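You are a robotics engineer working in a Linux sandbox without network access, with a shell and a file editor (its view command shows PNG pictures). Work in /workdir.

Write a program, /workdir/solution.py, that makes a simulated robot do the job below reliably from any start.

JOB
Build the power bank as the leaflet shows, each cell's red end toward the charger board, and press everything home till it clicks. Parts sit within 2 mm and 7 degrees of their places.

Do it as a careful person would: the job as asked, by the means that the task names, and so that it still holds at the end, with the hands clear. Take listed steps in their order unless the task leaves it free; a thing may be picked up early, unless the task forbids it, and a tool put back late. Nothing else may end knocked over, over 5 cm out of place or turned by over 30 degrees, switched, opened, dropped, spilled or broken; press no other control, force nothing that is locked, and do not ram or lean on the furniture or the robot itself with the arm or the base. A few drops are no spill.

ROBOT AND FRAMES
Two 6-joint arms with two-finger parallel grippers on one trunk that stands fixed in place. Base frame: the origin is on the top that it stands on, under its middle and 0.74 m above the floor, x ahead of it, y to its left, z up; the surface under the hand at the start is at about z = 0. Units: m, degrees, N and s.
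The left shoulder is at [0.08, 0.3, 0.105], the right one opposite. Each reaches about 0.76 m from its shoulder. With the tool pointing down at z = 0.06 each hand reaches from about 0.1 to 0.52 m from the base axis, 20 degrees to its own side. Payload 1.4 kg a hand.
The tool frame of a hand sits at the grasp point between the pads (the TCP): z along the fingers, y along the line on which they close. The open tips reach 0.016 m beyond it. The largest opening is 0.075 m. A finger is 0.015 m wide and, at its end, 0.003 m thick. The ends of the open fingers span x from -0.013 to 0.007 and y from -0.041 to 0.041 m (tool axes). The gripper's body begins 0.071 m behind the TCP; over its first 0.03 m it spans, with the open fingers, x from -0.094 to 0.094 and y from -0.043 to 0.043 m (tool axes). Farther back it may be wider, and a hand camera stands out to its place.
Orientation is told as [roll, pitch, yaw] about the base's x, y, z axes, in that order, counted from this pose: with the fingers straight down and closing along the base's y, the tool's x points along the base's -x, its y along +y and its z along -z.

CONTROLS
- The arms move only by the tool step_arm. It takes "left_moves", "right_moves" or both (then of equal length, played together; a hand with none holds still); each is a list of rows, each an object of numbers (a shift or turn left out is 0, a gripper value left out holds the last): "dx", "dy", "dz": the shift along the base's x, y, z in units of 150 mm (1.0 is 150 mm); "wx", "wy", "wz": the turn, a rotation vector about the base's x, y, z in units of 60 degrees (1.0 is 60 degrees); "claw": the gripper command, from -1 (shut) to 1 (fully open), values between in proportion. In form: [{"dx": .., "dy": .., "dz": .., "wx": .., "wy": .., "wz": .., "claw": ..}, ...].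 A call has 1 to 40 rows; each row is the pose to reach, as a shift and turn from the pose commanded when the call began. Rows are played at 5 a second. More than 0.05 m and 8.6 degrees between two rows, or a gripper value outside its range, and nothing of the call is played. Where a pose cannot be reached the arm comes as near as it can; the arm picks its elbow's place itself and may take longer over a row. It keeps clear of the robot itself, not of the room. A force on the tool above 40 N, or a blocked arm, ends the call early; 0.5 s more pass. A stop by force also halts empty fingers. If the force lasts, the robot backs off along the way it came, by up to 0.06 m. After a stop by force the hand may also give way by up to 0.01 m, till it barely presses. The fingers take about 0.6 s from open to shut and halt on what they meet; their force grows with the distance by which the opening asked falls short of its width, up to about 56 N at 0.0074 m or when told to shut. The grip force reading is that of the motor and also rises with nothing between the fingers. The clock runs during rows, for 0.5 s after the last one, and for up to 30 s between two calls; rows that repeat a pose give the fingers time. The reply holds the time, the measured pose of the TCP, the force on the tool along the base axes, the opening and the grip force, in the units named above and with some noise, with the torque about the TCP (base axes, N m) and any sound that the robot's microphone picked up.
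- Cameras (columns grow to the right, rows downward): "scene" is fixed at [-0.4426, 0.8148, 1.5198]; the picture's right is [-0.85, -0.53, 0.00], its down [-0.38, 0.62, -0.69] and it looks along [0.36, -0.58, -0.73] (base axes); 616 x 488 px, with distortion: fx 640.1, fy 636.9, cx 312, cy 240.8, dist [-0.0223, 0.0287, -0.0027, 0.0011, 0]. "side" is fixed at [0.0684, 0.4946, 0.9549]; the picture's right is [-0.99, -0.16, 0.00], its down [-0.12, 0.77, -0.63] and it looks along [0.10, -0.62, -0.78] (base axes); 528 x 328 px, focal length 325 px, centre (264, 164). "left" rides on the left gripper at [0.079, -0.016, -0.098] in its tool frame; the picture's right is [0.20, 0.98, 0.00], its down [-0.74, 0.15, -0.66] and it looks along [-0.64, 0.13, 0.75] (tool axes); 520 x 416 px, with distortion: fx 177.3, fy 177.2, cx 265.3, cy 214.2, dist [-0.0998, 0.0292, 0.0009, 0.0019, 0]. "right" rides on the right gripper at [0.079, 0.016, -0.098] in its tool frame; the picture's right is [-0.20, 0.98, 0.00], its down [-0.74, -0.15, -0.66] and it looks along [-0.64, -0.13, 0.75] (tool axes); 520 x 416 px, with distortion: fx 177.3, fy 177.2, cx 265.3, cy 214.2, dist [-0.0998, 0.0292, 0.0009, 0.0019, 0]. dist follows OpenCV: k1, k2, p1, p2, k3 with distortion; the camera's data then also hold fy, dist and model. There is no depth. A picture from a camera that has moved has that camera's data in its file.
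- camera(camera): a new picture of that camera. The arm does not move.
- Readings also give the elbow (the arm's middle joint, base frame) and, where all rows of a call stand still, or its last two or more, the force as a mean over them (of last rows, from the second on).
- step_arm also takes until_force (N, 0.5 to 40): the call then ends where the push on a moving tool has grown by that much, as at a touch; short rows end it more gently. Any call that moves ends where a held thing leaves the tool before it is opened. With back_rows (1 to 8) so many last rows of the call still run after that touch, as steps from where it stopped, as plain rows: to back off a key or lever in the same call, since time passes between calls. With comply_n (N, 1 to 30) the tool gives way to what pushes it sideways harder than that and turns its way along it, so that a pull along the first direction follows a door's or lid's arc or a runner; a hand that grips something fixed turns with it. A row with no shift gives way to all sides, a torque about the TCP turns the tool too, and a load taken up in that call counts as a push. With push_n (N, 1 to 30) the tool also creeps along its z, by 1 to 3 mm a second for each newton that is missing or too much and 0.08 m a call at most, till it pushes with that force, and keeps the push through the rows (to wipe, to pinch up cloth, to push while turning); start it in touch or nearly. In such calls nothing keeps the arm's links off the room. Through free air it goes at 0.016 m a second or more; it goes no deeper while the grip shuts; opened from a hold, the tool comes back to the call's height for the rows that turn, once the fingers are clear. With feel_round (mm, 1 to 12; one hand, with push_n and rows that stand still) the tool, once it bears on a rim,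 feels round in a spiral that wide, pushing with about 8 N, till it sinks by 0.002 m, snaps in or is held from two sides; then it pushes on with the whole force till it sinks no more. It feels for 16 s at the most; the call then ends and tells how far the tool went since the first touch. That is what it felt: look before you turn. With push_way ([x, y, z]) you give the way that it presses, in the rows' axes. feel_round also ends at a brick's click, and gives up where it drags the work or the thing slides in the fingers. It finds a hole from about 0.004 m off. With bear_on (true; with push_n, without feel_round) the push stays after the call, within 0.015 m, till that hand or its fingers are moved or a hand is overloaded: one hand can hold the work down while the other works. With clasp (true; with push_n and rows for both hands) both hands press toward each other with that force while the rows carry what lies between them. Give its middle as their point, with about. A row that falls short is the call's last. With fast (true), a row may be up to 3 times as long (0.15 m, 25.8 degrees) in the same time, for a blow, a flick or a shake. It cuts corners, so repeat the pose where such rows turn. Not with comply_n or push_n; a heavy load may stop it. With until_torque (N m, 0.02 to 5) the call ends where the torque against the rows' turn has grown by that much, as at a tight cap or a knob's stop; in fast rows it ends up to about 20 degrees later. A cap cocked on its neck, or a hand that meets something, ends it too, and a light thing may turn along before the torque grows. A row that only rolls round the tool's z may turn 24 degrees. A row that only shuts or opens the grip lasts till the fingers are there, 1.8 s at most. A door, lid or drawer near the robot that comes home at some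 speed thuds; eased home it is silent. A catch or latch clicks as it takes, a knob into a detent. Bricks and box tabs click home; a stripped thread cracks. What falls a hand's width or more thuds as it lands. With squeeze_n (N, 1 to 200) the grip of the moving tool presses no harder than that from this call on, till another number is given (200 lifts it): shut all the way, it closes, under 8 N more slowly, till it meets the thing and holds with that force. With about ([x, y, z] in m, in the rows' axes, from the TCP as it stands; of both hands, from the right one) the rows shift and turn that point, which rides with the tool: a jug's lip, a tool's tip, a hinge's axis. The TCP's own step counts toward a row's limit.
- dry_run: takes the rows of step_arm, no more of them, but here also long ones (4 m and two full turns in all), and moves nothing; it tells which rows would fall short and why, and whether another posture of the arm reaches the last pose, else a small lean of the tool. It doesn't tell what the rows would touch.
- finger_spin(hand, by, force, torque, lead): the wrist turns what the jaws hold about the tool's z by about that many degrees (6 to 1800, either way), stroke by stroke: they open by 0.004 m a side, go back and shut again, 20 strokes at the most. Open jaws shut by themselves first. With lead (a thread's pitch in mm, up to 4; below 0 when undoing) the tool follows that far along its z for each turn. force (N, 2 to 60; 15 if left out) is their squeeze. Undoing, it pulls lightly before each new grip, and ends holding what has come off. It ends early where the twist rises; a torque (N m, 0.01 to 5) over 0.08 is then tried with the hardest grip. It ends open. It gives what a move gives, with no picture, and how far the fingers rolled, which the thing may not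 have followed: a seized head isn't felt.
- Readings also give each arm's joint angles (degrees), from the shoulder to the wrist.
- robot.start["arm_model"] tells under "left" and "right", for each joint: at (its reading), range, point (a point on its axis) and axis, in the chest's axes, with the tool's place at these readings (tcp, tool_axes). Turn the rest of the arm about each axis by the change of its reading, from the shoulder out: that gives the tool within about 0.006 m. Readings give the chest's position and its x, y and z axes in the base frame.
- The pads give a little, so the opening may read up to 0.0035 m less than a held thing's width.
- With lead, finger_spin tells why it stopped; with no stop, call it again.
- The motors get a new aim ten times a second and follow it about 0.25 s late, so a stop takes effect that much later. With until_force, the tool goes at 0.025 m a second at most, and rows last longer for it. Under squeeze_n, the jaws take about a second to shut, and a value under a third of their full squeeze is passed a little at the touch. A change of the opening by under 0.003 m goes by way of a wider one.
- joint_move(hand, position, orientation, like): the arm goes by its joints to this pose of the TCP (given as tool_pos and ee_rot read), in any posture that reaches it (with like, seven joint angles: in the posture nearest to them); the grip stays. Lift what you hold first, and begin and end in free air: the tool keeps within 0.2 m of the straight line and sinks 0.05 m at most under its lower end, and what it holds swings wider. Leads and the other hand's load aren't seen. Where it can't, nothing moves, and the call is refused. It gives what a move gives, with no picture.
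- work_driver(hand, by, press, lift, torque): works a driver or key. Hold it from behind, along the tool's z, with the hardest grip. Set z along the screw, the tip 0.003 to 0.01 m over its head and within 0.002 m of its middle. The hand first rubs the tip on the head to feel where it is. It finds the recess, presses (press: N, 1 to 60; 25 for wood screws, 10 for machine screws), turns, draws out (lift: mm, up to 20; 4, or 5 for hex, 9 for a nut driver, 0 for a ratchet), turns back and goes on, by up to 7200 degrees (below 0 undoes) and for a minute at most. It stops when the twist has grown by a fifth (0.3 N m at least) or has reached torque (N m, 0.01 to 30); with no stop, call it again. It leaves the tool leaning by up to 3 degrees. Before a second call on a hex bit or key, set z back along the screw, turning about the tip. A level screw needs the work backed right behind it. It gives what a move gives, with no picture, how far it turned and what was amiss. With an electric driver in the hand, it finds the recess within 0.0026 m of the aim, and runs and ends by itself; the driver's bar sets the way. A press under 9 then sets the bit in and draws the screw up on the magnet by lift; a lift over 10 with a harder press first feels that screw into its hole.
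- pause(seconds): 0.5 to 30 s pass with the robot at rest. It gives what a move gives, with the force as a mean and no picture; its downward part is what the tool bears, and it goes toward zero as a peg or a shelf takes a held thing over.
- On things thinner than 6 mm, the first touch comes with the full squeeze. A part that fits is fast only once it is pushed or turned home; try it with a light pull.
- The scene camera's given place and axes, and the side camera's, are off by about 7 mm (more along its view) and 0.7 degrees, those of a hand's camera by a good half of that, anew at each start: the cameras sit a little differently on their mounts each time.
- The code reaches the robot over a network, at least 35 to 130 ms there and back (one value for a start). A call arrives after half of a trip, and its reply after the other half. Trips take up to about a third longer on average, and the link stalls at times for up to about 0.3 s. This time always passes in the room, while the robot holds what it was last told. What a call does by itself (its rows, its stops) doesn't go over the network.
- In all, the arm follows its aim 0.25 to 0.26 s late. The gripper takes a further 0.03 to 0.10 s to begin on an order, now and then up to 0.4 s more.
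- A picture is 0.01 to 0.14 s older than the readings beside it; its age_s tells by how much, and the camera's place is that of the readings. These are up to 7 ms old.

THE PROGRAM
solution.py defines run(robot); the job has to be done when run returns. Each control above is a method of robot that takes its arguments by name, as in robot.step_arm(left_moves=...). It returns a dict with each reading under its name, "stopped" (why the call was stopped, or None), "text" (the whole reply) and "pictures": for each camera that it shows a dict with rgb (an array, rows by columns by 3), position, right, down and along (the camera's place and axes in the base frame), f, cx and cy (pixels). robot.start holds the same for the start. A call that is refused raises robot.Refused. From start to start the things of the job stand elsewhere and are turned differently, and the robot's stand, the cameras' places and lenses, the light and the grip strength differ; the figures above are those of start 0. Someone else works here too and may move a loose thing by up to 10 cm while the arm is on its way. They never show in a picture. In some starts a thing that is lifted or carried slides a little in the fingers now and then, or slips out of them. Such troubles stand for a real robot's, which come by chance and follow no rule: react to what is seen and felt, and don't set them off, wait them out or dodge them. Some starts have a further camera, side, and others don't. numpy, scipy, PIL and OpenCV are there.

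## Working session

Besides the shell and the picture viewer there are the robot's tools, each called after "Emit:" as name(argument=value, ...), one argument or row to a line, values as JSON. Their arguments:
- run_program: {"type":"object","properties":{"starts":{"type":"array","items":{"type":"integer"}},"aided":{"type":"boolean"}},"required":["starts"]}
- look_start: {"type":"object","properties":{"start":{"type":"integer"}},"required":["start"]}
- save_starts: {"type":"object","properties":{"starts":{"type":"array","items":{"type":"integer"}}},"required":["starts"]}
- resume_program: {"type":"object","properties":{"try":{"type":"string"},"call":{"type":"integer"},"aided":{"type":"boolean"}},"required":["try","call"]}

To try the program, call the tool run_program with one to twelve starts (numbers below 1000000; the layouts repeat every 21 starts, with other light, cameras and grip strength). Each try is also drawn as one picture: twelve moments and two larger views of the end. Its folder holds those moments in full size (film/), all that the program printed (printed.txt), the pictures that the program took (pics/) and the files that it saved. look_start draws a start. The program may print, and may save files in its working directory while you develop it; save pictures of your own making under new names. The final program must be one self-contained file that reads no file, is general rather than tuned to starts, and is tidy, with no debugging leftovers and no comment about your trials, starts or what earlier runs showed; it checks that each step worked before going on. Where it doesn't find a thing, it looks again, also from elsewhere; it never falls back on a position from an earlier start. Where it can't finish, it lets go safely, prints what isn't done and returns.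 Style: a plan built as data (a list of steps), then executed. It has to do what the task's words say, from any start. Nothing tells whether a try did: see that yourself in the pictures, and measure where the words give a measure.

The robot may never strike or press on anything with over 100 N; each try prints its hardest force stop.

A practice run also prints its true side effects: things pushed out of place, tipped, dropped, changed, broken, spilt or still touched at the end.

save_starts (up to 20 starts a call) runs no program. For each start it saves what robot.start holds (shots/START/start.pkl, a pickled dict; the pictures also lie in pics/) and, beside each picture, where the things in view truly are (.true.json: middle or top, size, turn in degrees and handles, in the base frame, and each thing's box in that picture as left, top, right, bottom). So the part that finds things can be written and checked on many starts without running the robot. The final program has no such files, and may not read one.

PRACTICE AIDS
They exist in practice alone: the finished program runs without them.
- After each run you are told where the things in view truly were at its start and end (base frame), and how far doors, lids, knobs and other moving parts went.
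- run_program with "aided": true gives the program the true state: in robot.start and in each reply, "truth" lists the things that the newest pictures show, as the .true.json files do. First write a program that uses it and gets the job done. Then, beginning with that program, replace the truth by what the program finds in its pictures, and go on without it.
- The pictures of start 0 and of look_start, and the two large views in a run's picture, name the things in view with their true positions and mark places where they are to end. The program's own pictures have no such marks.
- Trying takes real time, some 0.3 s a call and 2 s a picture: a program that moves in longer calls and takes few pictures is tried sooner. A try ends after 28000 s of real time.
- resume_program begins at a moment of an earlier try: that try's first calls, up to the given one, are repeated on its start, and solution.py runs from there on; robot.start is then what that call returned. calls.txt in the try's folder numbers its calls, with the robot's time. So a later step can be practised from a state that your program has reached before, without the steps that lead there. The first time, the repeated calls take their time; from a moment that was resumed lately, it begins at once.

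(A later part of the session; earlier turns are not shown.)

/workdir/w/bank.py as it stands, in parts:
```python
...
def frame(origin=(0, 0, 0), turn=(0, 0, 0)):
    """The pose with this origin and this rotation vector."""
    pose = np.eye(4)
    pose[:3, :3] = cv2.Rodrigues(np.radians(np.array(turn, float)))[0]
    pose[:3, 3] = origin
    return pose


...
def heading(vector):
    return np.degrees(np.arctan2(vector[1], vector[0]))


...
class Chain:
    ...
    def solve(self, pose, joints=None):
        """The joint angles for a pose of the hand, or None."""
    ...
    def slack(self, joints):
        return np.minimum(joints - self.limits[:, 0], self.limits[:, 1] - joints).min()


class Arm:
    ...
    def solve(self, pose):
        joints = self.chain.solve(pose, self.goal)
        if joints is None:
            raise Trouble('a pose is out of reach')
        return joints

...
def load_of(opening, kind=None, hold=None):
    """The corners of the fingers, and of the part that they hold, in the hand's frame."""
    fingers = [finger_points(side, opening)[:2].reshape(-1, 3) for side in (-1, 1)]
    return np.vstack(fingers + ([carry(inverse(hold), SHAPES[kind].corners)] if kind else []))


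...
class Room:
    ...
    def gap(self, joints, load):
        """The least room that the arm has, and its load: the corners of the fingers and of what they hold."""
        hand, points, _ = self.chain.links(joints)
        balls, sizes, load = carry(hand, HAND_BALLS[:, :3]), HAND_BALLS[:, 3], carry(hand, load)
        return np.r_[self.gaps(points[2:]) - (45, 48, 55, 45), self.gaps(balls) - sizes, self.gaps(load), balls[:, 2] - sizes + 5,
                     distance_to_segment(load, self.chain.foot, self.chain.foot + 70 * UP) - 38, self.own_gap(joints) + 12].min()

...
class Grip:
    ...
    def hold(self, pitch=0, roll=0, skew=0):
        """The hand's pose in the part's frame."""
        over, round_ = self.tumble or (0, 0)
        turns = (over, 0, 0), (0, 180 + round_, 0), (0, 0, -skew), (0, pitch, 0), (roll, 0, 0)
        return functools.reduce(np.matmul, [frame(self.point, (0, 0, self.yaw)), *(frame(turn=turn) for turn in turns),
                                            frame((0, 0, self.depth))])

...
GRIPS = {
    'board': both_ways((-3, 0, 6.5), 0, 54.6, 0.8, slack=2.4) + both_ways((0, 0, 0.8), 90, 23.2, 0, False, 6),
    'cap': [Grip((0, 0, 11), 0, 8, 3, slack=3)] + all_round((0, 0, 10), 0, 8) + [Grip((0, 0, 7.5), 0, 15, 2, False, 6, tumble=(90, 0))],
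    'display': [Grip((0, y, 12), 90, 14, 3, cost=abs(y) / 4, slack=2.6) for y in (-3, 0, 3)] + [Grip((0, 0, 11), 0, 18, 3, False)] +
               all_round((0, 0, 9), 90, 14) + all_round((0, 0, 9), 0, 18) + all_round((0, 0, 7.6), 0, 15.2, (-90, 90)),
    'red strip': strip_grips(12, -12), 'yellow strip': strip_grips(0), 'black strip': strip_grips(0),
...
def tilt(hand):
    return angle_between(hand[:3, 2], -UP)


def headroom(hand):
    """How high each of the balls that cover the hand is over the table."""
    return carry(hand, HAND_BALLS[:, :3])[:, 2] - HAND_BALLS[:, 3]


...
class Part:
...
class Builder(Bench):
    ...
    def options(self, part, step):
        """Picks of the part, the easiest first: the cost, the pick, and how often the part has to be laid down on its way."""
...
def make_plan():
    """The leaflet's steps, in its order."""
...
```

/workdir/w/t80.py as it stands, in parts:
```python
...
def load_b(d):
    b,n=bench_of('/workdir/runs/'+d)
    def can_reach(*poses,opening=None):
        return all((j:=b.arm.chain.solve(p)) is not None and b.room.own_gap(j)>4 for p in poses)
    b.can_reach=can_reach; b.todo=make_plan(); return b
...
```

```bash
cd /workdir; cat src/d_arm.py; cat w/hook.py; cat w/sol_explore.py; cat w/sol_drop.py
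```

```text
# ---------------------------------------------------------------- the arm

JOINTS = [0, 1, 3, 4, 5, 6]
STIFFNESS = np.array([85, 85, 85, 10, 10, 10]) * np.pi / 180 * 1000
DRAG = np.array([0.3, 0.42, 0.55, 0.45, 0.4, 0.35])
SHIVER = np.array([1.3, 1.7, -1.7, 1.3, -1.3, 1.3])


def shivering(joints, size=1.0):
    """A dying shiver about the joint angles, which frees the joints from their friction."""
    return [joints + SHIVER * share * (-1) ** k for k, share in enumerate(np.linspace(size, 0, round(12 * size)))]


class Chain:
    """The arm's kinematics, with errors: offsets of the joints, the stand's height and lean, the sag."""

    # Joint offsets, their sag under the hand's weight, the stand's height and lean, the hand's mounting.
    USUAL = np.array([0, 0, 0, 0, 0, 0.16, 0.03, 0.95, 1.3, 0, 0, -0.77, -1.4, 0, 0, 0.1, 0])
    DOUBTS = np.array([3, 3, 3, 3, 3, 0.03, 0.05, 0.25, 0.3, 1.5, 0.2, 0.2, 0.6, 0.8, 0.7, 0.2, 0.2])

    def __init__(self, start):
        model, chest = start['arm_model']['right'], np.array(start['chest position'])
        self.zero, self.limits = np.array(model['at'])[JOINTS], np.array(model['range'])[JOINTS]
        self.points = 1000 * (np.array(model['point'])[JOINTS] + chest)
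        self.axes = unit(np.array(model['axis'])[JOINTS])
        self.rest = from_axes(1000 * (model['tcp'] + chest), *model['tool_axes']) @ TIP
        self.foot = self.points[0] * (1, 1, 0)
        self.set_errors(np.zeros(len(self.DOUBTS)))

    def set_errors(self, errors):
        self.errors = errors
        self.offsets, self.sag = np.r_[0, errors[:5]], np.r_[0, errors[5:9], 0]
        self.stand = frame((0, 0, errors[9]), (*errors[10:12], 0))
        self.hand = self.rest @ frame(errors[12:15], (*errors[15:17], 0))

    def stiff_links(self, angles):
        pose, points, axes = self.stand, [], []
        for point, axis, angle in zip(self.points, self.axes, np.radians(angles)):
            points.append(pose[:3, :3] @ point + pose[:3, 3])
            axes.append(pose[:3, :3] @ axis)
            turn = np.eye(4)
            turn[:3, :3] = cv2.Rodrigues(axis * angle)[0]
            turn[:3, 3] = point - turn[:3, :3] @ point
            pose = pose @ turn
        return pose @ self.hand, np.array(points), np.array(axes)

    def links(self, joints):
        """The hand's pose, and a point on each joint's axis and that axis."""
        angles = joints + self.offsets - self.zero
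        pose, points, axes = self.stiff_links(angles)
        if not self.sag.any():
            return pose, points, axes
        levers = carry(pose, (-40, 0, -110)) - points
        return self.stiff_links(angles + self.sag * (levers[:, 0] * axes[:, 1] - levers[:, 1] * axes[:, 0]) / 100)

    def pose(self, joints):
        return self.links(joints)[0]

    def rates(self, joints):
        """The hand's pose, and the step that it makes for a degree of each joint."""
        pose, points, axes = self.links(joints)
        return pose, np.vstack([np.radians(np.cross(axes, pose[:3, 3] - points)).T, axes.T])

    def solve(self, pose, joints=None):
        """The joint angles for a pose of the hand, or None."""
        if joints is None:
            wrist = carry(pose, (-45, 0, -150)) - self.foot
            swing = heading(wrist)
            joints = np.array([swing, 15, 95, 60, 90, wrapped(swing - heading(np.cross(pose[:3, 1], UP)))])
        for _ in range(20):
            now, rates = self.rates(joints)
            error = offset(pose, now)
            if np.abs(error).max() < 1e-3:
                return joints
            change = np.linalg.solve(rates.T @ rates + 1e-5 * np.eye(6), rates.T @ error)
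            joints = joints + change * min(1, 30 / np.abs(change).max())
        return None

    def calibrate(self, sights):
        """Fits the errors to sights of one thing at rest: pairs of a view and the thing's fit there."""
        held = [inverse(view.hand) @ fit.pose for view, fit in sights]
        weights = [np.linalg.cholesky(np.linalg.inv(fit.doubt + spread(0.5, 0.5, 0.5, 0.2, 0.2, 0.2))).T
                   for _, fit in sights]

        def thing(guess):
            return frame((guess[0], guess[1], 0), (0, 0, guess[2]))

        def misfit(guess):
            self.set_errors(guess[3:])
            return np.concatenate([weight @ offset(self.pose(view.joints) @ lay, thing(guess))
                                   for (view, _), lay, weight in zip(sights, held, weights)])

        start = sights[0][1].pose
        guess = np.r_[start[:2, 3], heading(start[:3, 0]), self.errors]
        prior = np.diag(np.r_[0, 0, 0, self.DOUBTS ** -2.0])
        for width in (1000, 1000, 10, 4, 3):
            gaps = misfit(guess)
            slopes = np.array([misfit(guess + 0.05 * step) - gaps for step in np.eye(len(guess))]) / 0.05
            trust = np.repeat(1 / (1 + (length(gaps.reshape(-1, 6)) / width) ** 2), 6)
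            guess = guess - np.linalg.solve(slopes * trust @ slopes.T + prior,
                                            slopes * trust @ gaps + prior @ (guess - np.r_[0, 0, 0, self.USUAL]))
        return thing(guess), length(misfit(guess).reshape(-1, 6))

    def slack(self, joints):
        return np.minimum(joints - self.limits[:, 0], self.limits[:, 1] - joints).min()


class Arm:
    """The right arm. Its soft joints are steered one by one, allowing for their friction."""

    def __init__(self, robot):
        self.robot = robot
        self.sounds = []
        self.told, self.chain = Chain(robot.start), Chain(robot.start)
        self.chain.set_errors(Chain.USUAL)
        self.read(robot.start)
        self.aim, self.goal = self.reading, self.joints

    def read(self, reply):
        turn = Rotation.from_euler('xyz', reply['right_ee_rot'], degrees=True).as_rotvec(degrees=True)
        self.reading = frame(1000 * np.array(reply['right_tool_pos']), turn) @ DOWN
        rough = np.array(reply['right_joint angles'])[JOINTS]
        joints = self.told.solve(self.reading @ TIP, rough)
        self.joints = rough if joints is None else joints
        self.opening = 1000 * reply['right_width']
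        self.force = np.array(reply.get('right_mean force', reply['right_force']))
        self.listen(reply)

    def listen(self, reply):
        """Notes the snaps with which parts go home, and the pops with which they come loose again."""
        self.sounds += re.findall('snap|pop', ' '.join(re.findall('heard: .*', reply['text'])))

    @property
    def clicked(self):
        return self.sounds[-1:] == ['snap']

    def fastened(self, since=0):
        """How many parts more are fast, by the sounds from that one on."""
        return self.sounds[since:].count('snap') - self.sounds[since:].count('pop')

    @property
    def pose(self):
        return self.chain.pose(self.joints)

    def solve(self, pose):
        joints = self.chain.solve(pose, self.goal)
        if joints is None:
            raise Trouble('a pose is out of reach')
        return joints

    def tool(self, joints):
        """The tool's pose, as the robot reckons it, at these joint angles."""
        return self.told.pose(np.clip(joints, *(self.told.limits + (0.3, -0.3)).T)) @ inverse(TIP)

    def rows(self, poses, opening=None):
        """The poses as rows; their turns run on past 180 degrees."""
        claw = {} if opening is None else {'claw': float(np.clip(opening / 37.5 - 1, -1, 1))}
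        steps = [np.zeros(6)] + [offset(pose, self.aim) for pose in poses]
        for last, step in zip(steps, steps[1:]):
            if length(step[3:] - last[3:]) > 180:
                step[3:] -= 360 * unit(step[3:])
        return [dict(zip(('dx', 'dy', 'dz', 'wx', 'wy', 'wz'), (step / np.repeat((150, 60), 3)).tolist()), **claw)
                for step in steps[1:]]

    def allows(self, path, opening=None):
        """Whether the robot itself finds the path, and a shiver at its end, in reach and clear of its body."""
        path = path[::-(len(path) // 36 + 1)][::-1] + [path[-1] + SHIVER, path[-1] - SHIVER]
        reply = self.robot.dry_run(right_moves=self.rows(map(self.tool, path), opening))
        self.listen(reply)
        if 'no clear posture' in reply['text']:
            raise Unreachable('a pose is too close to the robot')
        return 'fall short' not in reply['text']

    def play(self, path, opening=None, **options):
        """Sends the joint angles of the path as rows."""
        poses, last = [], self.aim
        for pose in map(self.tool, path):
            step = offset(pose, last)
            count = int(max(length(step[:3]) / 45, length(step[3:]) / 8)) + 1
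            poses += [nudged(last, step * (k + 1) / count) for k in range(count)]
            last = pose
        self.goal = path[-1]
        while poses:
            count = next((k for k, pose in enumerate(poses[:40]) if length(offset(pose, self.aim)[3:]) > 165), 40)
            some, poses = poses[:count], poses[count:]
            reply = self.robot.step_arm(right_moves=self.rows(some, opening), **options)
            self.read(reply)
            if reply['stopped'] or 'out of reach' in reply['text']:
                self.aim, self.goal = self.reading, self.joints
                raise Trouble(reply['stopped'] or 'a pose is out of reach')
            self.aim = some[-1]

    def glide(self, pose, opening=None, pace=8, shake=0):
        """Goes straight to the pose, leading each joint by its friction, and shivers there if told to."""
        start = self.chain.pose(self.goal)
        step = offset(pose, start)
        count = int(max(length(step[:3]) / pace, length(step[3:]) / 5)) + 1
        path = [self.solve(nudged(start, step * k / count)) for k in range(count + 1)]
        led = [b + DRAG * np.clip((b - a) / (0.1 / count), -1, 1) for a, b in zip(path, path[1:])]
        self.play(led + (shivering(path[-1], shake) if shake else led[-1:] * 3 + path[-1:]), opening)

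    def settle(self, pose, opening=None, within=0.6, tries=2):
        """Brings the fingertips to a pose in free air. What the arm stays off shows where its aim truly lies."""
        for _ in range(tries):
            if length(offset(pose, self.chain.pose(self.goal))) > 3:
                self.glide(pose, opening, shake=1)
            else:
                self.play(shivering(self.solve(pose)), opening)
            error = offset(self.reading, self.aim)
            if length(self.force) < 3.5:
                scatter = length(pose[:3, 3] - self.chain.foot) / 60
                self.aim = nudged(self.aim, error * np.clip(length(error[:3]) / scatter, 0.3, 0.9))
            if length(error[:2]) < within and abs(error[2]) < 2 * within:
                break

    def make_up(self, pose, within):
        """Goes to the pose anew if the fingertips have stayed off it and bear on nothing; a share of that is the aim's fault."""
        for shares in ((0.5, 0.5, 0.9, 0.5, 0.5, 0.5), 0.55):
            if length(offset(self.pose, pose)[:3]) > within and length(self.force) < 4:
                self.aim, self.goal = nudged(self.aim, offset(self.reading, self.aim) * shares), self.joints
                self.glide(pose)

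    def push(self, pose, force):
        """Aims so far under the pose that the fingertips press down there with about that force (N)."""
        joints = self.solve(pose)
        bent = joints - force * np.degrees(self.chain.rates(joints)[1][2]) / STIFFNESS
        self.play([(self.goal + bent) / 2, bent, bent])

    def grip(self, opening, squeeze=None):
        """Moves the fingers alone."""
        self.play([self.goal] * 4, opening, **({'squeeze_n': squeeze} if squeeze else {}))


"""Development harness: logging, checkpoints, overlays."""
import sys; sys.path.insert(0,'/workdir/w')
import pickle, time, os, traceback
import bank
from bank import *
np.set_printoptions(precision=2,suppress=True,linewidth=200)
class Proxy:
    def __init__(s,robot,n=0): s.r=robot; s.n=n; s.start=robot.start; s.Refused=robot.Refused; s.t=0; s.truth=None
    def step_arm(s,**k):
        if s.n>LIMIT[0] or time.process_time()>1200: raise RuntimeError('too many calls')
        s.n+=1; r=s.r.step_arm(**k); s.t=r['t']; s.last=r
        s.odd(r)
        return r
    def odd(s,r):
        extra=[l for l in r['text'].split('\n') if not l.startswith(('left_','right_','chest','t:','truth','right joints allow','left joints allow','stops so far','head pan')) and l.strip()]
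        if r.get('stopped') or extra: log('   !!',r.get('stopped'),extra[:4])
    def camera(s,**k):
        s.n+=1; r=s.r.camera(**k); s.lastcam=r; s.truth=r.get('truth')
        if 'heard' in r['text']: log('  !! in camera call',[l for l in r['text'].split('\n') if 'heard' in l])
        return r
    def dry_run(s,**k):
        s.n+=1; r=s.r.dry_run(**k)
        if 'fall short' in r['text']: log('   ?? dry',len(k['right_moves']),r['text'].replace('\n',' ')[:230])
        if 'heard' in r['text']: log('  !! in dry run',r['text'])
        return r
    def pause(s,**k): s.n+=1; return s.r.pause(**k)
LIMIT=[2600]; RAW=[False]; P=[None]; DEPTH=[0]; F=[None]; VIEWS=[]
def log(*a):
    if P[0] is None: return
    if F[0] is None: F[0]=open('log.txt','w')
    print('[%d %.0fs]'%(P[0].n,P[0].t),*a,file=F[0],flush=True)
def short(x):
    if isinstance(x,np.ndarray) and x.shape==(4,4): return 'P(%.1f,%.1f,%.1f h%.1f t%.1f)'%(*x[:3,3],heading(x[:3,0]),min(angle_between(x[:3,2],UP),angle_between(x[:3,2],-UP)))
    if isinstance(x,Part): return '%s@%s'%(x.kind,short(x.pose))
    if isinstance(x,Step): return x.name
    if isinstance(x,Posture): return '%s(%d)'%('askew' if x.askew else 'flat',len(x.sights))
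    if isinstance(x,View): return 'v%d'%getattr(x,'n',-1)
    if isinstance(x,Pick): return 'Pick(%s y%d w%.0f o%.0f %s)'%(short(x.reach),x.grip.yaw,x.grip.width,x.opening,x.grip.tumble)
    if isinstance(x,Fit): return 'Fit(%s s%.2f v%.2f)'%(short(x.pose),x.support,x.seen)
    if isinstance(x,(list,tuple)): return '('+' '.join(short(i) for i in x[:6])+')' if len(x)<=6 else '[%d]'%len(x)
    if isinstance(x,np.ndarray): return str(x.round(2)) if x.size<=24 else 'arr'
    if isinstance(x,(float,np.floating)): return '%.2f'%x
    return str(x)[:40]
def trace(cls,name,after=None):
    if not hasattr(cls,name): return
    f=getattr(cls,name)
    def g(self,*a,**k):
        before=' '.join(short(x) for x in a)+' '+' '.join('%s=%s'%(n,short(x)) for n,x in k.items()); DEPTH[0]+=1
        try: r=f(self,*a,**k)
        except Trouble as e:
            DEPTH[0]-=1; log(' '*DEPTH[0]+name,before,'TROUBLE',e); raise
        DEPTH[0]-=1; log(' '*DEPTH[0]+name,before,'->',short(r),after(self,a,k,r) if after else ''); return r
    setattr(cls,name,g)
_look=Bench.look
def look(self):
    v=_look(self); v.n=P[0].n; v.fits=[]; v.truth=P[0].truth; VIEWS.append(v); return v
Bench.look=look
_fit=View.fit
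def fit(self,shape,*a,**k):
    f=_fit(self,shape,*a,**k)
    if hasattr(self,'fits'): self.fits.append(([n for n,s in [*SHAPES.items(),*LOOKS.items()] if s is shape][0],f))
    return f
View.fit=fit
def flush():
    for v in VIEWS:
        w=View(np.clip(v.rgb,0,255).round().astype(np.uint8),v.lens,v.joints,v.hand,v.mount,v.opening); w.n,w.fits,w.truth=v.n,v.fits,v.truth
        pickle.dump(w,open('v%d.pkl'%v.n,'wb'))
    VIEWS.clear()
def save(b,tag):
    r=b.robot; b.robot=b.arm.robot=None; pickle.dump((b,r.n),open('state_%s.pkl'%tag,'wb')); b.robot=b.arm.robot=r; flush(); log('=== SAVED',tag,'call',r.n)
def recal(b,run):
    import glob
    V=[pickle.load(open(f,'rb')) for f in sorted(glob.glob('/workdir/runs/%s/v*.pkl'%run))]
    for v in V: v.rgb=v.rgb.astype(np.float32)
    b.calibrate(V); b.loose=[p for p in b.loose if p.worth>.2]
def start(robot,state=None):
    if state:
        b,n=pickle.load(open('/workdir/runs/'+state,'rb')); P[0]=b.robot=b.arm.robot=Proxy(robot,n); b.todo=make_plan()[len(b.done):]; b.fumbles=0; return b
    P[0]=Proxy(robot); return Builder(P[0],make_plan())
lastfit=lambda s,a,k,r: short(a[0].fits[-1][1]) if a[0].fits else ''
err=lambda s,a,k,r: 'err %s F %s'%(short(offset(s.pose,a[0])),short(s.force))
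for n in ('choose','pick_up','align','insert','press','find','put_down','choose_shell','resting_place','seems_placed','recover','fetch','mend','fused','lower','find_shell','fasten','examine','kept_in_grip','stand_clear'): trace(Builder,n)
trace(Builder,'close_in',lambda s,a,k,r:'END '+short(VIEWS[-1].fits[-1][1])); trace(Bench,'locate',lambda s,a,k,r:versus(s,a[0].kind,a[0].pose) if r else '')
trace(Bench,'calibrate',lambda s,a,k,r:short(s.shell)+short(s.arm.chain.errors))
trace(Chain,'calibrate'); trace(Room,'measure',lambda s,a,k,r:short(s.wall)+short(s.stand)+str([(int(a),int(b)) for a,b in zip(s.leaflets,s.leaflets[1:]) if b-a>11]))
trace(Bench,'fit_mount',lambda s,a,k,r:short(offset(s.mount,s.given)))
trace(Bench,'get_bearings',lambda s,a,k,r:'\n'+'\n'.join('     %s %.2f'%(short(p),p.worth) for p in s.loose))
trace(Bench,'sight_shell',lastfit); trace(Bench,'sight_held',lambda s,a,k,r:lastfit(s,a,k,r)+' held '+short(s.held.pose)+' '+versus(s,s.held.kind,a[0].hand@s.held.pose))
trace(Arm,'settle',err); trace(Arm,'make_up',err); trace(Arm,'glide',err); trace(Arm,'push',err); trace(Arm,'grip',lambda s,a,k,r:'%.1f at %s'%(s.opening,short(s.pose)))
NAME={'shell':'shell','lid':'bank lid','cell':'green cell','strap':'strap','board':'charger','display':'display','cap':'button cap','red strip':'red contact','yellow strip':'yellow contact','black strip':'black contact'}
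def true_in_shell(kind,near,truth=None):
    truth=truth or P[0].truth or []; sh=[t for t in truth if 'bank shell' in t['name']]
    if not sh: return 'no shell'
    sh=sh[0]; S=frame(1000*np.array(sh['centre'])-(0,0,12),(0,0,sh['yaw']))
    c=[(carry(inverse(S),1000*np.array(t['centre'])),t) for t in truth if NAME[kind] in t['name']]
    if not c: return 'none'
    p,t=min(c,key=lambda x:length(x[0]-near)); return 'TRUE (%.1f,%.1f,%.1f) y%.0f t%.0f foot%.0f'%(*p,wrapped(t['yaw']-sh['yaw']),t['tilt'],1000*t['foot_top_z'][0])
def versus(b,kind,pose):
    if P[0] is None: return ''
    L=inverse(b.shell)@pose; m=carry(L,SHAPES[kind].middle)
    return 'EST (%.1f,%.1f,%.1f) y%.0f t%.0f '%(*m,heading(L[:3,0]),angle_between(L[:3,2],UP))+true_in_shell(kind,m)
def guarded(f):
    def run(robot):
        t=time.time()
        try: f(robot)
        except Exception: log(traceback.format_exc()); print(traceback.format_exc()[-600:])
        flush(); print('calls',P[0].n,'sim %.0f real %.0f cpu %.0f'%(P[0].t,time.time()-t,time.process_time()))
    return run

def report(b):
    """True state of everything in the shell."""
    truth=P[0].truth or []; sh=[t for t in truth if 'bank shell' in t['name']]
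    if not sh: return 'no shell'
    sh=sh[0]; S=frame(1000*np.array(sh['centre'])-(0,0,12),(0,0,sh['yaw'])); out=['shell %s %s'%(sh['centre'],sh['yaw'])]
    for t in truth:
        p=carry(inverse(S),1000*np.array(t['centre']))
        if t is not sh and abs(p[0])<100 and abs(p[1])<40: out.append('%s(%.0f,%.0f,%.0f y%.0f t%.0f)'%(t['name'].split()[-1] if 'strip' not in t['name'] else t['name'].split()[0],*p,wrapped(t['yaw']-sh['yaw']),t['tilt']))
    return ' '.join(out)
def explore(b,last=99,go_on=False):
    while b.todo and len(b.done)<=last:
        plan_drop(b)
        try: step=b.do_next()
        except Trouble as e:
            log('STEP FAILED',b.todo[0].name,e); save(b,'failed%d'%len(b.todo) if go_on else 'failed')
            if not go_on or b.held: break
            k=b.todo.pop(0).kind; b.loose=[p for p in b.loose if not (p.kind==k and p.strayed)]; continue
        b.look(); log('STATE',step.name,report(b)); save(b,len(b.done))
    b.stand_clear(); b.look()
DROP={'odds':{},'when':None,'rng':np.random.default_rng(),'b':None}
def plan_drop(b):
    r=DROP['rng']; k=b.todo[0].kind; DROP['b']=b
    DROP['when']=None if r.random()>=DROP['odds'].get(k.split()[-1],0) else ('transit',r.uniform(.1,1)) if r.random()<.65 else ('hover',0)
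def let_fall(arm,path):
    DROP['when']=None; log('FORCED DROP',DROP['b'].held.kind,short(arm.pose))
    arm.play(path,arm.opening+7); raise Trouble('the held thing left the tool')
_travel=Bench.travel
def travel(s,pose,opening=None):
    w=DROP['when']
    if w and w[0]=='transit' and s.held and s.held.kind!='shell':
        path=s.way(pose,opening); k=max(1,int(w[1]*(len(path)-1))); s.arm.play(path[:k]); let_fall(s.arm,(path[k:]+path[-1:]*3)[:3])
    _travel(s,pose,opening)
Bench.travel=travel
_settle=Arm.settle
def settle(s,pose,*a,**k):
    w=DROP['when']
    if w and w[0]=='hover' and DROP['b'].held:
        s.glide(nudged(pose,np.r_[DROP['rng'].normal(0,1.5,2),DROP['rng'].uniform(0,8),0,0,0])); let_fall(s,[s.goal]*3)
    _settle(s,pose,*a,**k)
Arm.settle=settle
_recover=Builder.recover
def recover(s):
    log('MISHAP',sys.exc_info()[1]); _recover(s)
Builder.recover=recover
import sys; sys.path.insert(0,'/workdir/w')
from hook import *
@guarded
def run(robot):
    b=start(robot); b.get_bearings(); save(b,0); explore(b)
import sys; sys.path.insert(0,'/workdir/w')
from hook import *
@guarded
def run(robot):
    DROP['odds']=dict(board=.4,cap=.5,display=.5,strip=.35,cell=.3,strap=.4,lid=.7)
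    b=start(robot); b.get_bearings(); save(b,0); explore(b,go_on=True)
```

```bash
cd /workdir/w; cat t80.py; ls /workdir/runs | tail -50; cat ../src/e_kit.py
```

```text
"""pick feasibility for small parts lying in the shell"""
from real import *
import multiprocessing as mp
cv2.setNumThreads(1)
def cases(kind,rng,b):
    S=SHAPES[kind]
    while True:
        lie=[FALLEN] if kind=='cap' else [UPRIGHT,FALLEN,frame(turn=(90,0,0)),frame(turn=(180,0,0))]
        P=frame((rng.uniform(-55,80),rng.uniform(-30,30),0),(0,0,rng.uniform(0,360)))@lie[rng.integers(len(lie))]@frame(-S.middle)
        P=raised(P,3.95-underside(kind,P))
        pts=carry(P,np.vstack([(a+c)/2 for a in S.corners[::1+(kind=='cap')] for c in S.corners[::1+2*(kind=='cap')]]))
        if SHAPES['shell'].distance(pts).min()>0: return P
def one(a):
    kind,d,seed=a; b=B[d]; rng=np.random.default_rng(seed); P=cases(kind,rng,b)
    b.done=make_plan()[:1+(kind=='display')]; step=make_plan()[1+(kind=='display')]
    part=Part(kind,raised(b.shell,0)@P,9,True); t=time.time()
    o=next((x for x in itertools.islice(b.options(part,step),100) if b.can_reach(part.pose@x[1].reach)),None)
    m=carry(P,SHAPES[kind].middle)
    return '%s y%.0f x%.0f ax%.0f up%.0f %s %.1fs'%(d[-3:],m[1],m[0],(heading(P[:3,2] if abs(P[2,2])<.5 else P[:3,0])+90)%180-90,P[2,2],o and 'w%d %s st%d c%.0f'%(o[1].grip.width,o[1].grip.tumble,o[2],o[0]),time.time()-t)
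def load_b(d):
    b,n=bench_of('/workdir/runs/'+d)
    def can_reach(*poses,opening=None):
        return all((j:=b.arm.chain.solve(p)) is not None and b.room.own_gap(j)>4 for p in poses)
    b.can_reach=can_reach; b.todo=make_plan(); return b
D=['047_start110','047_start109','047_start115','047_start117','047_start124']; B={d:load_b(d) for d in D}
if __name__=='__main__':
    kind=sys.argv[1]
    with mp.Pool(2) as p: R=p.map(one,[(kind,D[k%5],k) for k in range(int(sys.argv[2]))],1)
    print('none',sum('None' in r for r in R),'of',len(R),'time',max(float(r.split()[-1][:-1]) for r in R)); print('\n'.join(r for r in R if 'None' in r or len(sys.argv)>3))
039_start53
039_start54
039_start55
039_start57
039_start59
039_start62
039_start63
039_start66
040_start53
041_start53
042_start53
043_start53
044_start53
045_start53
046_start101
046_start104
046_start84
046_start85
046_start87
046_start90
046_start91
046_start92
046_start94
046_start95
046_start97
046_start99
047_start107
047_start109
047_start110
047_start112
047_start114
047_start115
047_start117
047_start119
047_start120
047_start121
047_start123
047_start124
048_start126
048_start127
048_start128
048_start129
048_start130
048_start131
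048_start132
048_start133
048_start134
048_start135
048_start136
048_start137
# ---------------------------------------------------------------- the kit

@dataclass
class Hint:
    """A patch of colour that gives a part away: its sizes, where on the part it lies, and the
    headings that the part may have, counted from the patch's. A faint one counts only for a part that has strayed."""
    colour: str
    long: tuple
    short: tuple
    anchor: tuple
    headings: tuple
    faint: bool = False


def around(*middles, reach=5):
    return tuple(m + d for m in middles for d in (-reach, 0, reach))


def strip_hints(colour):
    return [Hint(colour, (42, 85), (1, 50), (0, 0, 10), around(90, reach=6))]


HINTS = {
    'shell': [Hint('white', (110, 260), (45, 130), (0, 0, 15), around(0, reach=4) + (-9, 9))],
    'lid': [Hint('blue', (120, 225), (45, 105), (0, 0, 5), around(0, 180, reach=4))],
    'cell': [Hint('green', (38, 90), (10, 40), (4, 0, 0), around(0, 180, reach=8)),
             Hint('red', (8, 36), (4, 26), (-28.5, 0, 0), tuple(range(0, 360, 12)))],
    'strap': [Hint('orange', (45, 90), (7, 36), (0, 0, 5), around(90))],
    'board': [Hint('silver', (9, 30), (7, 24), (-4.5, y, 8), around(0, 90, 180, 270, reach=12)) for y in (-21, 21)],
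    'display': [Hint('black', (12, 40), (8, 32), (0, 0, 7.6), tuple(range(0, 360, 24)), True),
                Hint('cyan', (7, 28), (4, 22), (0, 0, 16), tuple(range(0, 180, 12)))],
    'cap': [Hint('blue', (6, 34), (4, 18), (0, 0, 8), (0,)), Hint('blue', (6, 34), (4, 18), (0, 0, 8), tuple(range(0, 360, 30)), True)],
    'red strip': strip_hints('red'), 'yellow strip': strip_hints('yellow'), 'black strip': strip_hints('shade'),
}

# The heights at which a part's underside may lie: on its holder or a tray, or on the table.
LEVELS = {
    'shell': (0,), 'lid': (17.4, 0), 'cell': (0, 5), 'strap': (10, 0), 'board': (13, 0), 'display': (0, 5),
    'cap': (0, 5), 'red strip': (5, 0), 'yellow strip': (5, 0), 'black strip': (5, 0),
}

# The turns about its x and its y with which a part may come to lie when it falls.
TUMBLES = {
    'cell': ((0,), (0, 12, 24)), 'strap': ((0, 12), (0, 25, 50)), 'lid': ((0, 8), (0, 5)), 'board': ((0, 15), (0, 20, 40)),
    'cap': ((0,), (0, 30, 60, 90)), 'display': ((0, 30, 60, 90), (0, 45, 90)), **dict.fromkeys(STRIPS, ((0, 10, 20), (0, 30, 60, 90))),
}

# Points that show more of a colour than those opposite, and so tell a part's two ends apart.
TELLS = {
    'shell': ('red', PLUS_SIGNS),
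    'lid': ('gap', np.array([(x, y, 5.4) for x in (-76, -72) for y in (-1, 3, 7)])),
}

# Dark parts are easily mistaken among the dark holders, and need more evidence.
LEAST_SUPPORT = {'black strip': 0.82}
LEAST_SCORE = {'display': 1.25}
LOOSE = spread(10, 10, 3, 0.3, 0.3, 10)
TILTED = spread(10, 10, 4, 3, 3, 10)
ASKEW = spread(6, 6, 5, 12, 12, 10)


def underside(kind, pose):
    return carry(pose, SHAPES[kind].corners)[:, 2].min()


def lies(kind, strayed):
    """The ways in which a part may lie, but for its heading; the cap may have fallen over from the start."""
    if strayed:
        return [frame(turn=(x, 0, 0)) @ frame(turn=(0, y, 0)) for x, y in itertools.product(*map(either_way, TUMBLES[kind]))]
    return [UPRIGHT, FALLEN] if kind == 'cap' else [UPRIGHT]


def merit(fit):
    return fit.support * fit.seen ** 0.3


def best_fit(view, kind, poses, span, doubt=None, others=(), reach=4):
    """The best fit that starts from one of the poses, or None if the picture bears none out."""
    shape, fits = LOOKS[kind], []
    doubt = (TILTED if kind == 'cell' else LOOSE) if doubt is None else doubt
    for pose in view.search(shape, poses, span, others, 3 + len(poses) // 100):
        fit = view.fit(shape, pose, doubt, others, reach=reach)
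        if fit.support > LEAST_SUPPORT.get(kind, 0.6) and fit.seen > 0.35 and view.likeness(shape, fit.pose, others) > 0.5:
            fits.append(fit)
    return max(fits, key=merit, default=None)


def table_round(view, kind, pose):
    """The share of the ground round a part's foot that is bare table."""
    corners = carry(pose, SHAPES[kind].corners)
    ring = corners + 4 * unit((corners - corners.mean(0)) * (1, 1, 0))
    ring[:, 2] = corners[:, 2].min()
    shown = view.shows_table(ring)[view.in_sight(ring, [(SHAPES[kind], pose)])]
    return shown.mean() if len(shown) else 0.5


def on_its_level(kind, fit, bare):
    """The fit laid flat on one of the part's usual levels, if it is close to that; bare tells table from tray."""
    flat, levels = laid_flat(fit.pose), sorted(LEVELS[kind])
    levels, reach = (levels[:1], 7) if bare > 0.6 else (levels[-1:], 4.5) if bare < 0.2 else (levels, 2.5)
    lack = min((level + 0.7 - underside(kind, flat) for level in levels), key=abs)
    if abs(lack) > reach or angle_between(flat[:3, 0], fit.pose[:3, 0]) > 6:
        return fit
    return blended(fit, Fit(raised(flat, lack), spread(99, 99, 0.3, 0.2, 0.2, 99), fit.support, fit.seen))


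def hollow_tell(view, pose, others):
    """How much the picture speaks for this pose of the cap: a dark seam runs round its lower third, and that end has a hole."""
    eye = unit(carry(inverse(pose), view.camera[:3, 3]))
    arc = np.array([4 * direction(heading(eye) + turn) for turn in range(-40, 41, 20)])
    rings = carry(pose, arc + np.arange(3, 12.1, 0.25)[:, None, None] * UP)
    shades = view.tint_at(rings, 'black').mean(1)
    ridges = shades[4:-4] - (shades[:-8] + shades[8:]) / 2
    seam = (ridges[:12].max() - ridges[-12:].max()) * length(eye[:2]) ** 2 * view.in_sight(rings[:, 2], others).all()
    end = carry(pose, [[size * direction(turn) for turn in range(0, 360, 45)] for size in (0.8, 3)])
    middle, rim = view.tint_at(end, 'black').mean(1)
    return seam + (middle - rim - 8) * max(0, -2 * eye[2] - 1) * view.in_sight(end[1], others).all()


def bars_tell(view, pose, others):
    """How much the picture speaks for this pose of the display: its bars glow."""
    bars = carry(pose, BARS)
    facing = unit(view.camera[:3, 3] - pose[:3, 3]) @ pose[:3, 2]
    return max(facing - 0.1, 0) * (view.tint_at(bars, 'glow') - 25) @ view.in_sight(bars, others)


# Turns that leave a part's outline as it is, and what tells them apart.
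FLIPS = {'cap': ((0, 180), hollow_tell), 'display': ((0, 90, 180, 270), bars_tell)}


def right_way_round(kind, pose, views, others):
    """Of the poses that have this one's outline, that for which the views speak."""
    if kind == 'cell':
        return from_axes(pose[:3, 3], pose[:3, 0], np.cross(UP, pose[:3, 0]), UP)
    turns, evidence = FLIPS.get(kind, ((0,), None))
    poses = [pose @ SHAPES[kind].spun((0, turn, 0)) for turn in turns]
    return max(poses, key=lambda flipped: evidence and sum(evidence(view, flipped, others) for view in views))


def tell(view, kind, pose):
    """How much the picture speaks for this pose, and against the one turned end for end."""
    colour, points = TELLS[kind]
    ends = [carry(pose, points * (s, s, 1)) for s in (1, -1)]
    tints = [view.tint_at(p[seen], colour).mean() if (seen := view.in_sight(p)).sum() >= 3 else np.nan for p in ends]
    return tints[0] - tints[1]


def sightings(view, kind, wanted, doubt=None, reach=4, strayed=False, others=()):
    """Fits of all the parts of a kind that the view shows at places that are wanted; strayed ones may lie anyhow."""
    found, levels = [], LEVELS[kind]
    if strayed:
        doubt, levels = ASKEW, (0, 11, 22) if SHAPES[kind].radius > 20 else (4,)
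    for hint in HINTS[kind]:
        lays = [lie @ frame(-np.array(hint.anchor)) for lie in lies(kind, strayed)]
        for middle, long, short, angle in view.patches(hint.colour, levels[0] + hint.anchor[2] - underside(kind, UPRIGHT), others):
            known = any(SHAPES[kind].distance(carry(inverse(f.pose), middle)) < 5 for f in found)
            suits = hint.long[0] < long < hint.long[1] and hint.short[0] < short < hint.short[1] and strayed >= hint.faint
            if known or not (suits and wanted(middle)):
                continue
            poses = [frame(view.on_level(view.pixels(middle), level - underside(kind, lay)), (0, 0, angle + turn)) @ lay
                     for lay in lays for level in levels for turn in hint.headings]
            fit = best_fit(view, kind, poses, 5 + 0.1 * long, doubt, others, reach)
            if fit and kind in TELLS and tell(view, kind, fit.pose) < 0:
                fit = best_fit(view, kind, [fit.pose @ HALF_TURN], 3, doubt, others, reach)
            if fit and (kind not in TELLS or tell(view, kind, fit.pose) > 12):
                found.append(fit)
    return found
```

```bash
cd /workdir/w; cat > t82.py <<'E'
from t80 import *
b=load_b('046_start84')
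print(b.room.stand[:3,3],heading(b.room.stand[:3,0]),b.room.leaflets)
step=make_plan()[1]
for P in [frame((605,-124,0.7)),frame((590,-120,0.7)),frame((570,-118,0.7)),frame((545,-113,5.7))]:
    part=Part('cap',P,9,True); b.loose=[p for p in b.loose if p.kind!='cap']
    o=list(itertools.islice(b.options(part,step),3))
    print(P[:3,3],[(round(c,1),round(tilt(P@p.reach)),s) for c,p,s in o])
    res=[]
    for pitch in (0,12,24,35,45,55,65):
        best=None
        for yaw in range(0,360,15):
            hand=P@frame(turn=(0,0,yaw))@GRIPS['cap'][0].hold(pitch)
            j=b.arm.chain.solve(hand)
            if j is None: continue
            load=load_of(16)
            r=(min(b.arm.chain.slack(j)-2.5,b.room.gap(j,load)-8),yaw,b.arm.chain.slack(j),b.room.gap(j,load),headroom(hand).min())
            best=r if best is None or r>best else best
        print('  ',pitch,best and np.round(best,1))
E
python t82.py; grep -n "leaflet" -i /workdir/runs/048_start126/printed.txt | head; cat /workdir/runs/048_start126/printed.txt | head -30; ls /workdir/runs/048_start126 /workdir/runs/048_start126/film
```

```text
[ 483.9 -300.1    0. ] 0.0 [-280. -270. -260. -250. -240. -230. -220. -210. -200. -190. -180. -170. -160. -150. -140. -130. -120. -110. -100.  -90.  -80.  -70.  -60.  -50.  -40.  -30.  -20.  -10.    0.   10.   20.   30.   40.
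   50.   60.   70.   80.   90.  100.  110.  120.  130.  140.]
[ 605.  -124.     0.7] []
   0 None
   12 [-36.3 150.   -7.9 -28.3  39.4]
   24 [-34.2 150.   -6.6 -26.2  30. ]
   35 [-21.5 135.   11.9 -13.5  16.7]
   45 [ -6.2 135.   12.3   1.8   3.7]
   55 [-14.8 135.   11.4  -6.8 -11.8]
   65 [-34.9 150.  -19.5 -26.9 -31.9]
[ 590.  -120.     0.7] []
   0 None
   12 [-34.8 165.  -23.4 -26.8  39.4]
   24 [-30.2 150.   -5.4 -22.2  30. ]
   35 [-17.5 135.   13.4  -9.5  16.7]
   45 [ -2.2 135.   14.1   5.8   3.7]
   55 [-14.8 150.  -10.6  -6.8 -11.8]
   65 [-34.9 135.   11.1 -26.9 -31.9]
[ 570.  -118.     0.7] []
   0 [-35.5 165.  -24.4 -27.5  43.7]
   12 [-32.8 165.  -22.3 -24.8  39.4]
   24 [-28.2 150.   -4.  -20.2  30. ]
   35 [-15.5 135.   15.1  -7.5  16.7]
   45 [ -0.2 135.   16.1   7.8   3.7]
   55 [-14.8 150.   -8.4  -6.8 -11.8]
   65 [-34.9 135.   14.5 -26.9 -31.9]
[ 545.  -113.     5.7] [(np.float64(16.0), 36, 0)]
   0 [-30.5 165.  -22.7 -22.5  48.7]
   12 [-26.9 165.  -20.4 -18.9  44.4]
   24 [-21.9 165.  -19.4 -12.9  35. ]
   35 [ -8.3 120.    1.8  -0.3  21.7]
   45 [  4.8 135.   19.2  12.8   8.7]
   55 [ -9.8 135.   20.1  -1.8  -6.8]
   65 [-29.9 135.   19.8 -21.9 -26.9]
charger board: in place
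button cap: the cap has moved
button cap: no cap is to be seen within reach
button cap: no cap is to be seen within reach
button cap: no cap is to be seen within reach
Stopped: the button cap could not be put in. Not done: button cap, display, red strip, yellow strip, black strip, middle cell of the first row, right cell of the first row, left cell of the first row, middle cell of the second row, right cell of the second row, left cell of the second row, first strap, second strap, lid.
/workdir/runs/048_start126:
calls.txt
film
film.png
pics
printed.txt
solution.py

/workdir/runs/048_start126/film:
00_0s.png
01_29s.png
02_58s.png
03_84s.png
04_117s.png
05_149s.png
06_184s.png
07_238s.png
08_300s.png
09_372s.png
10_463s.png
11_550s.png
```

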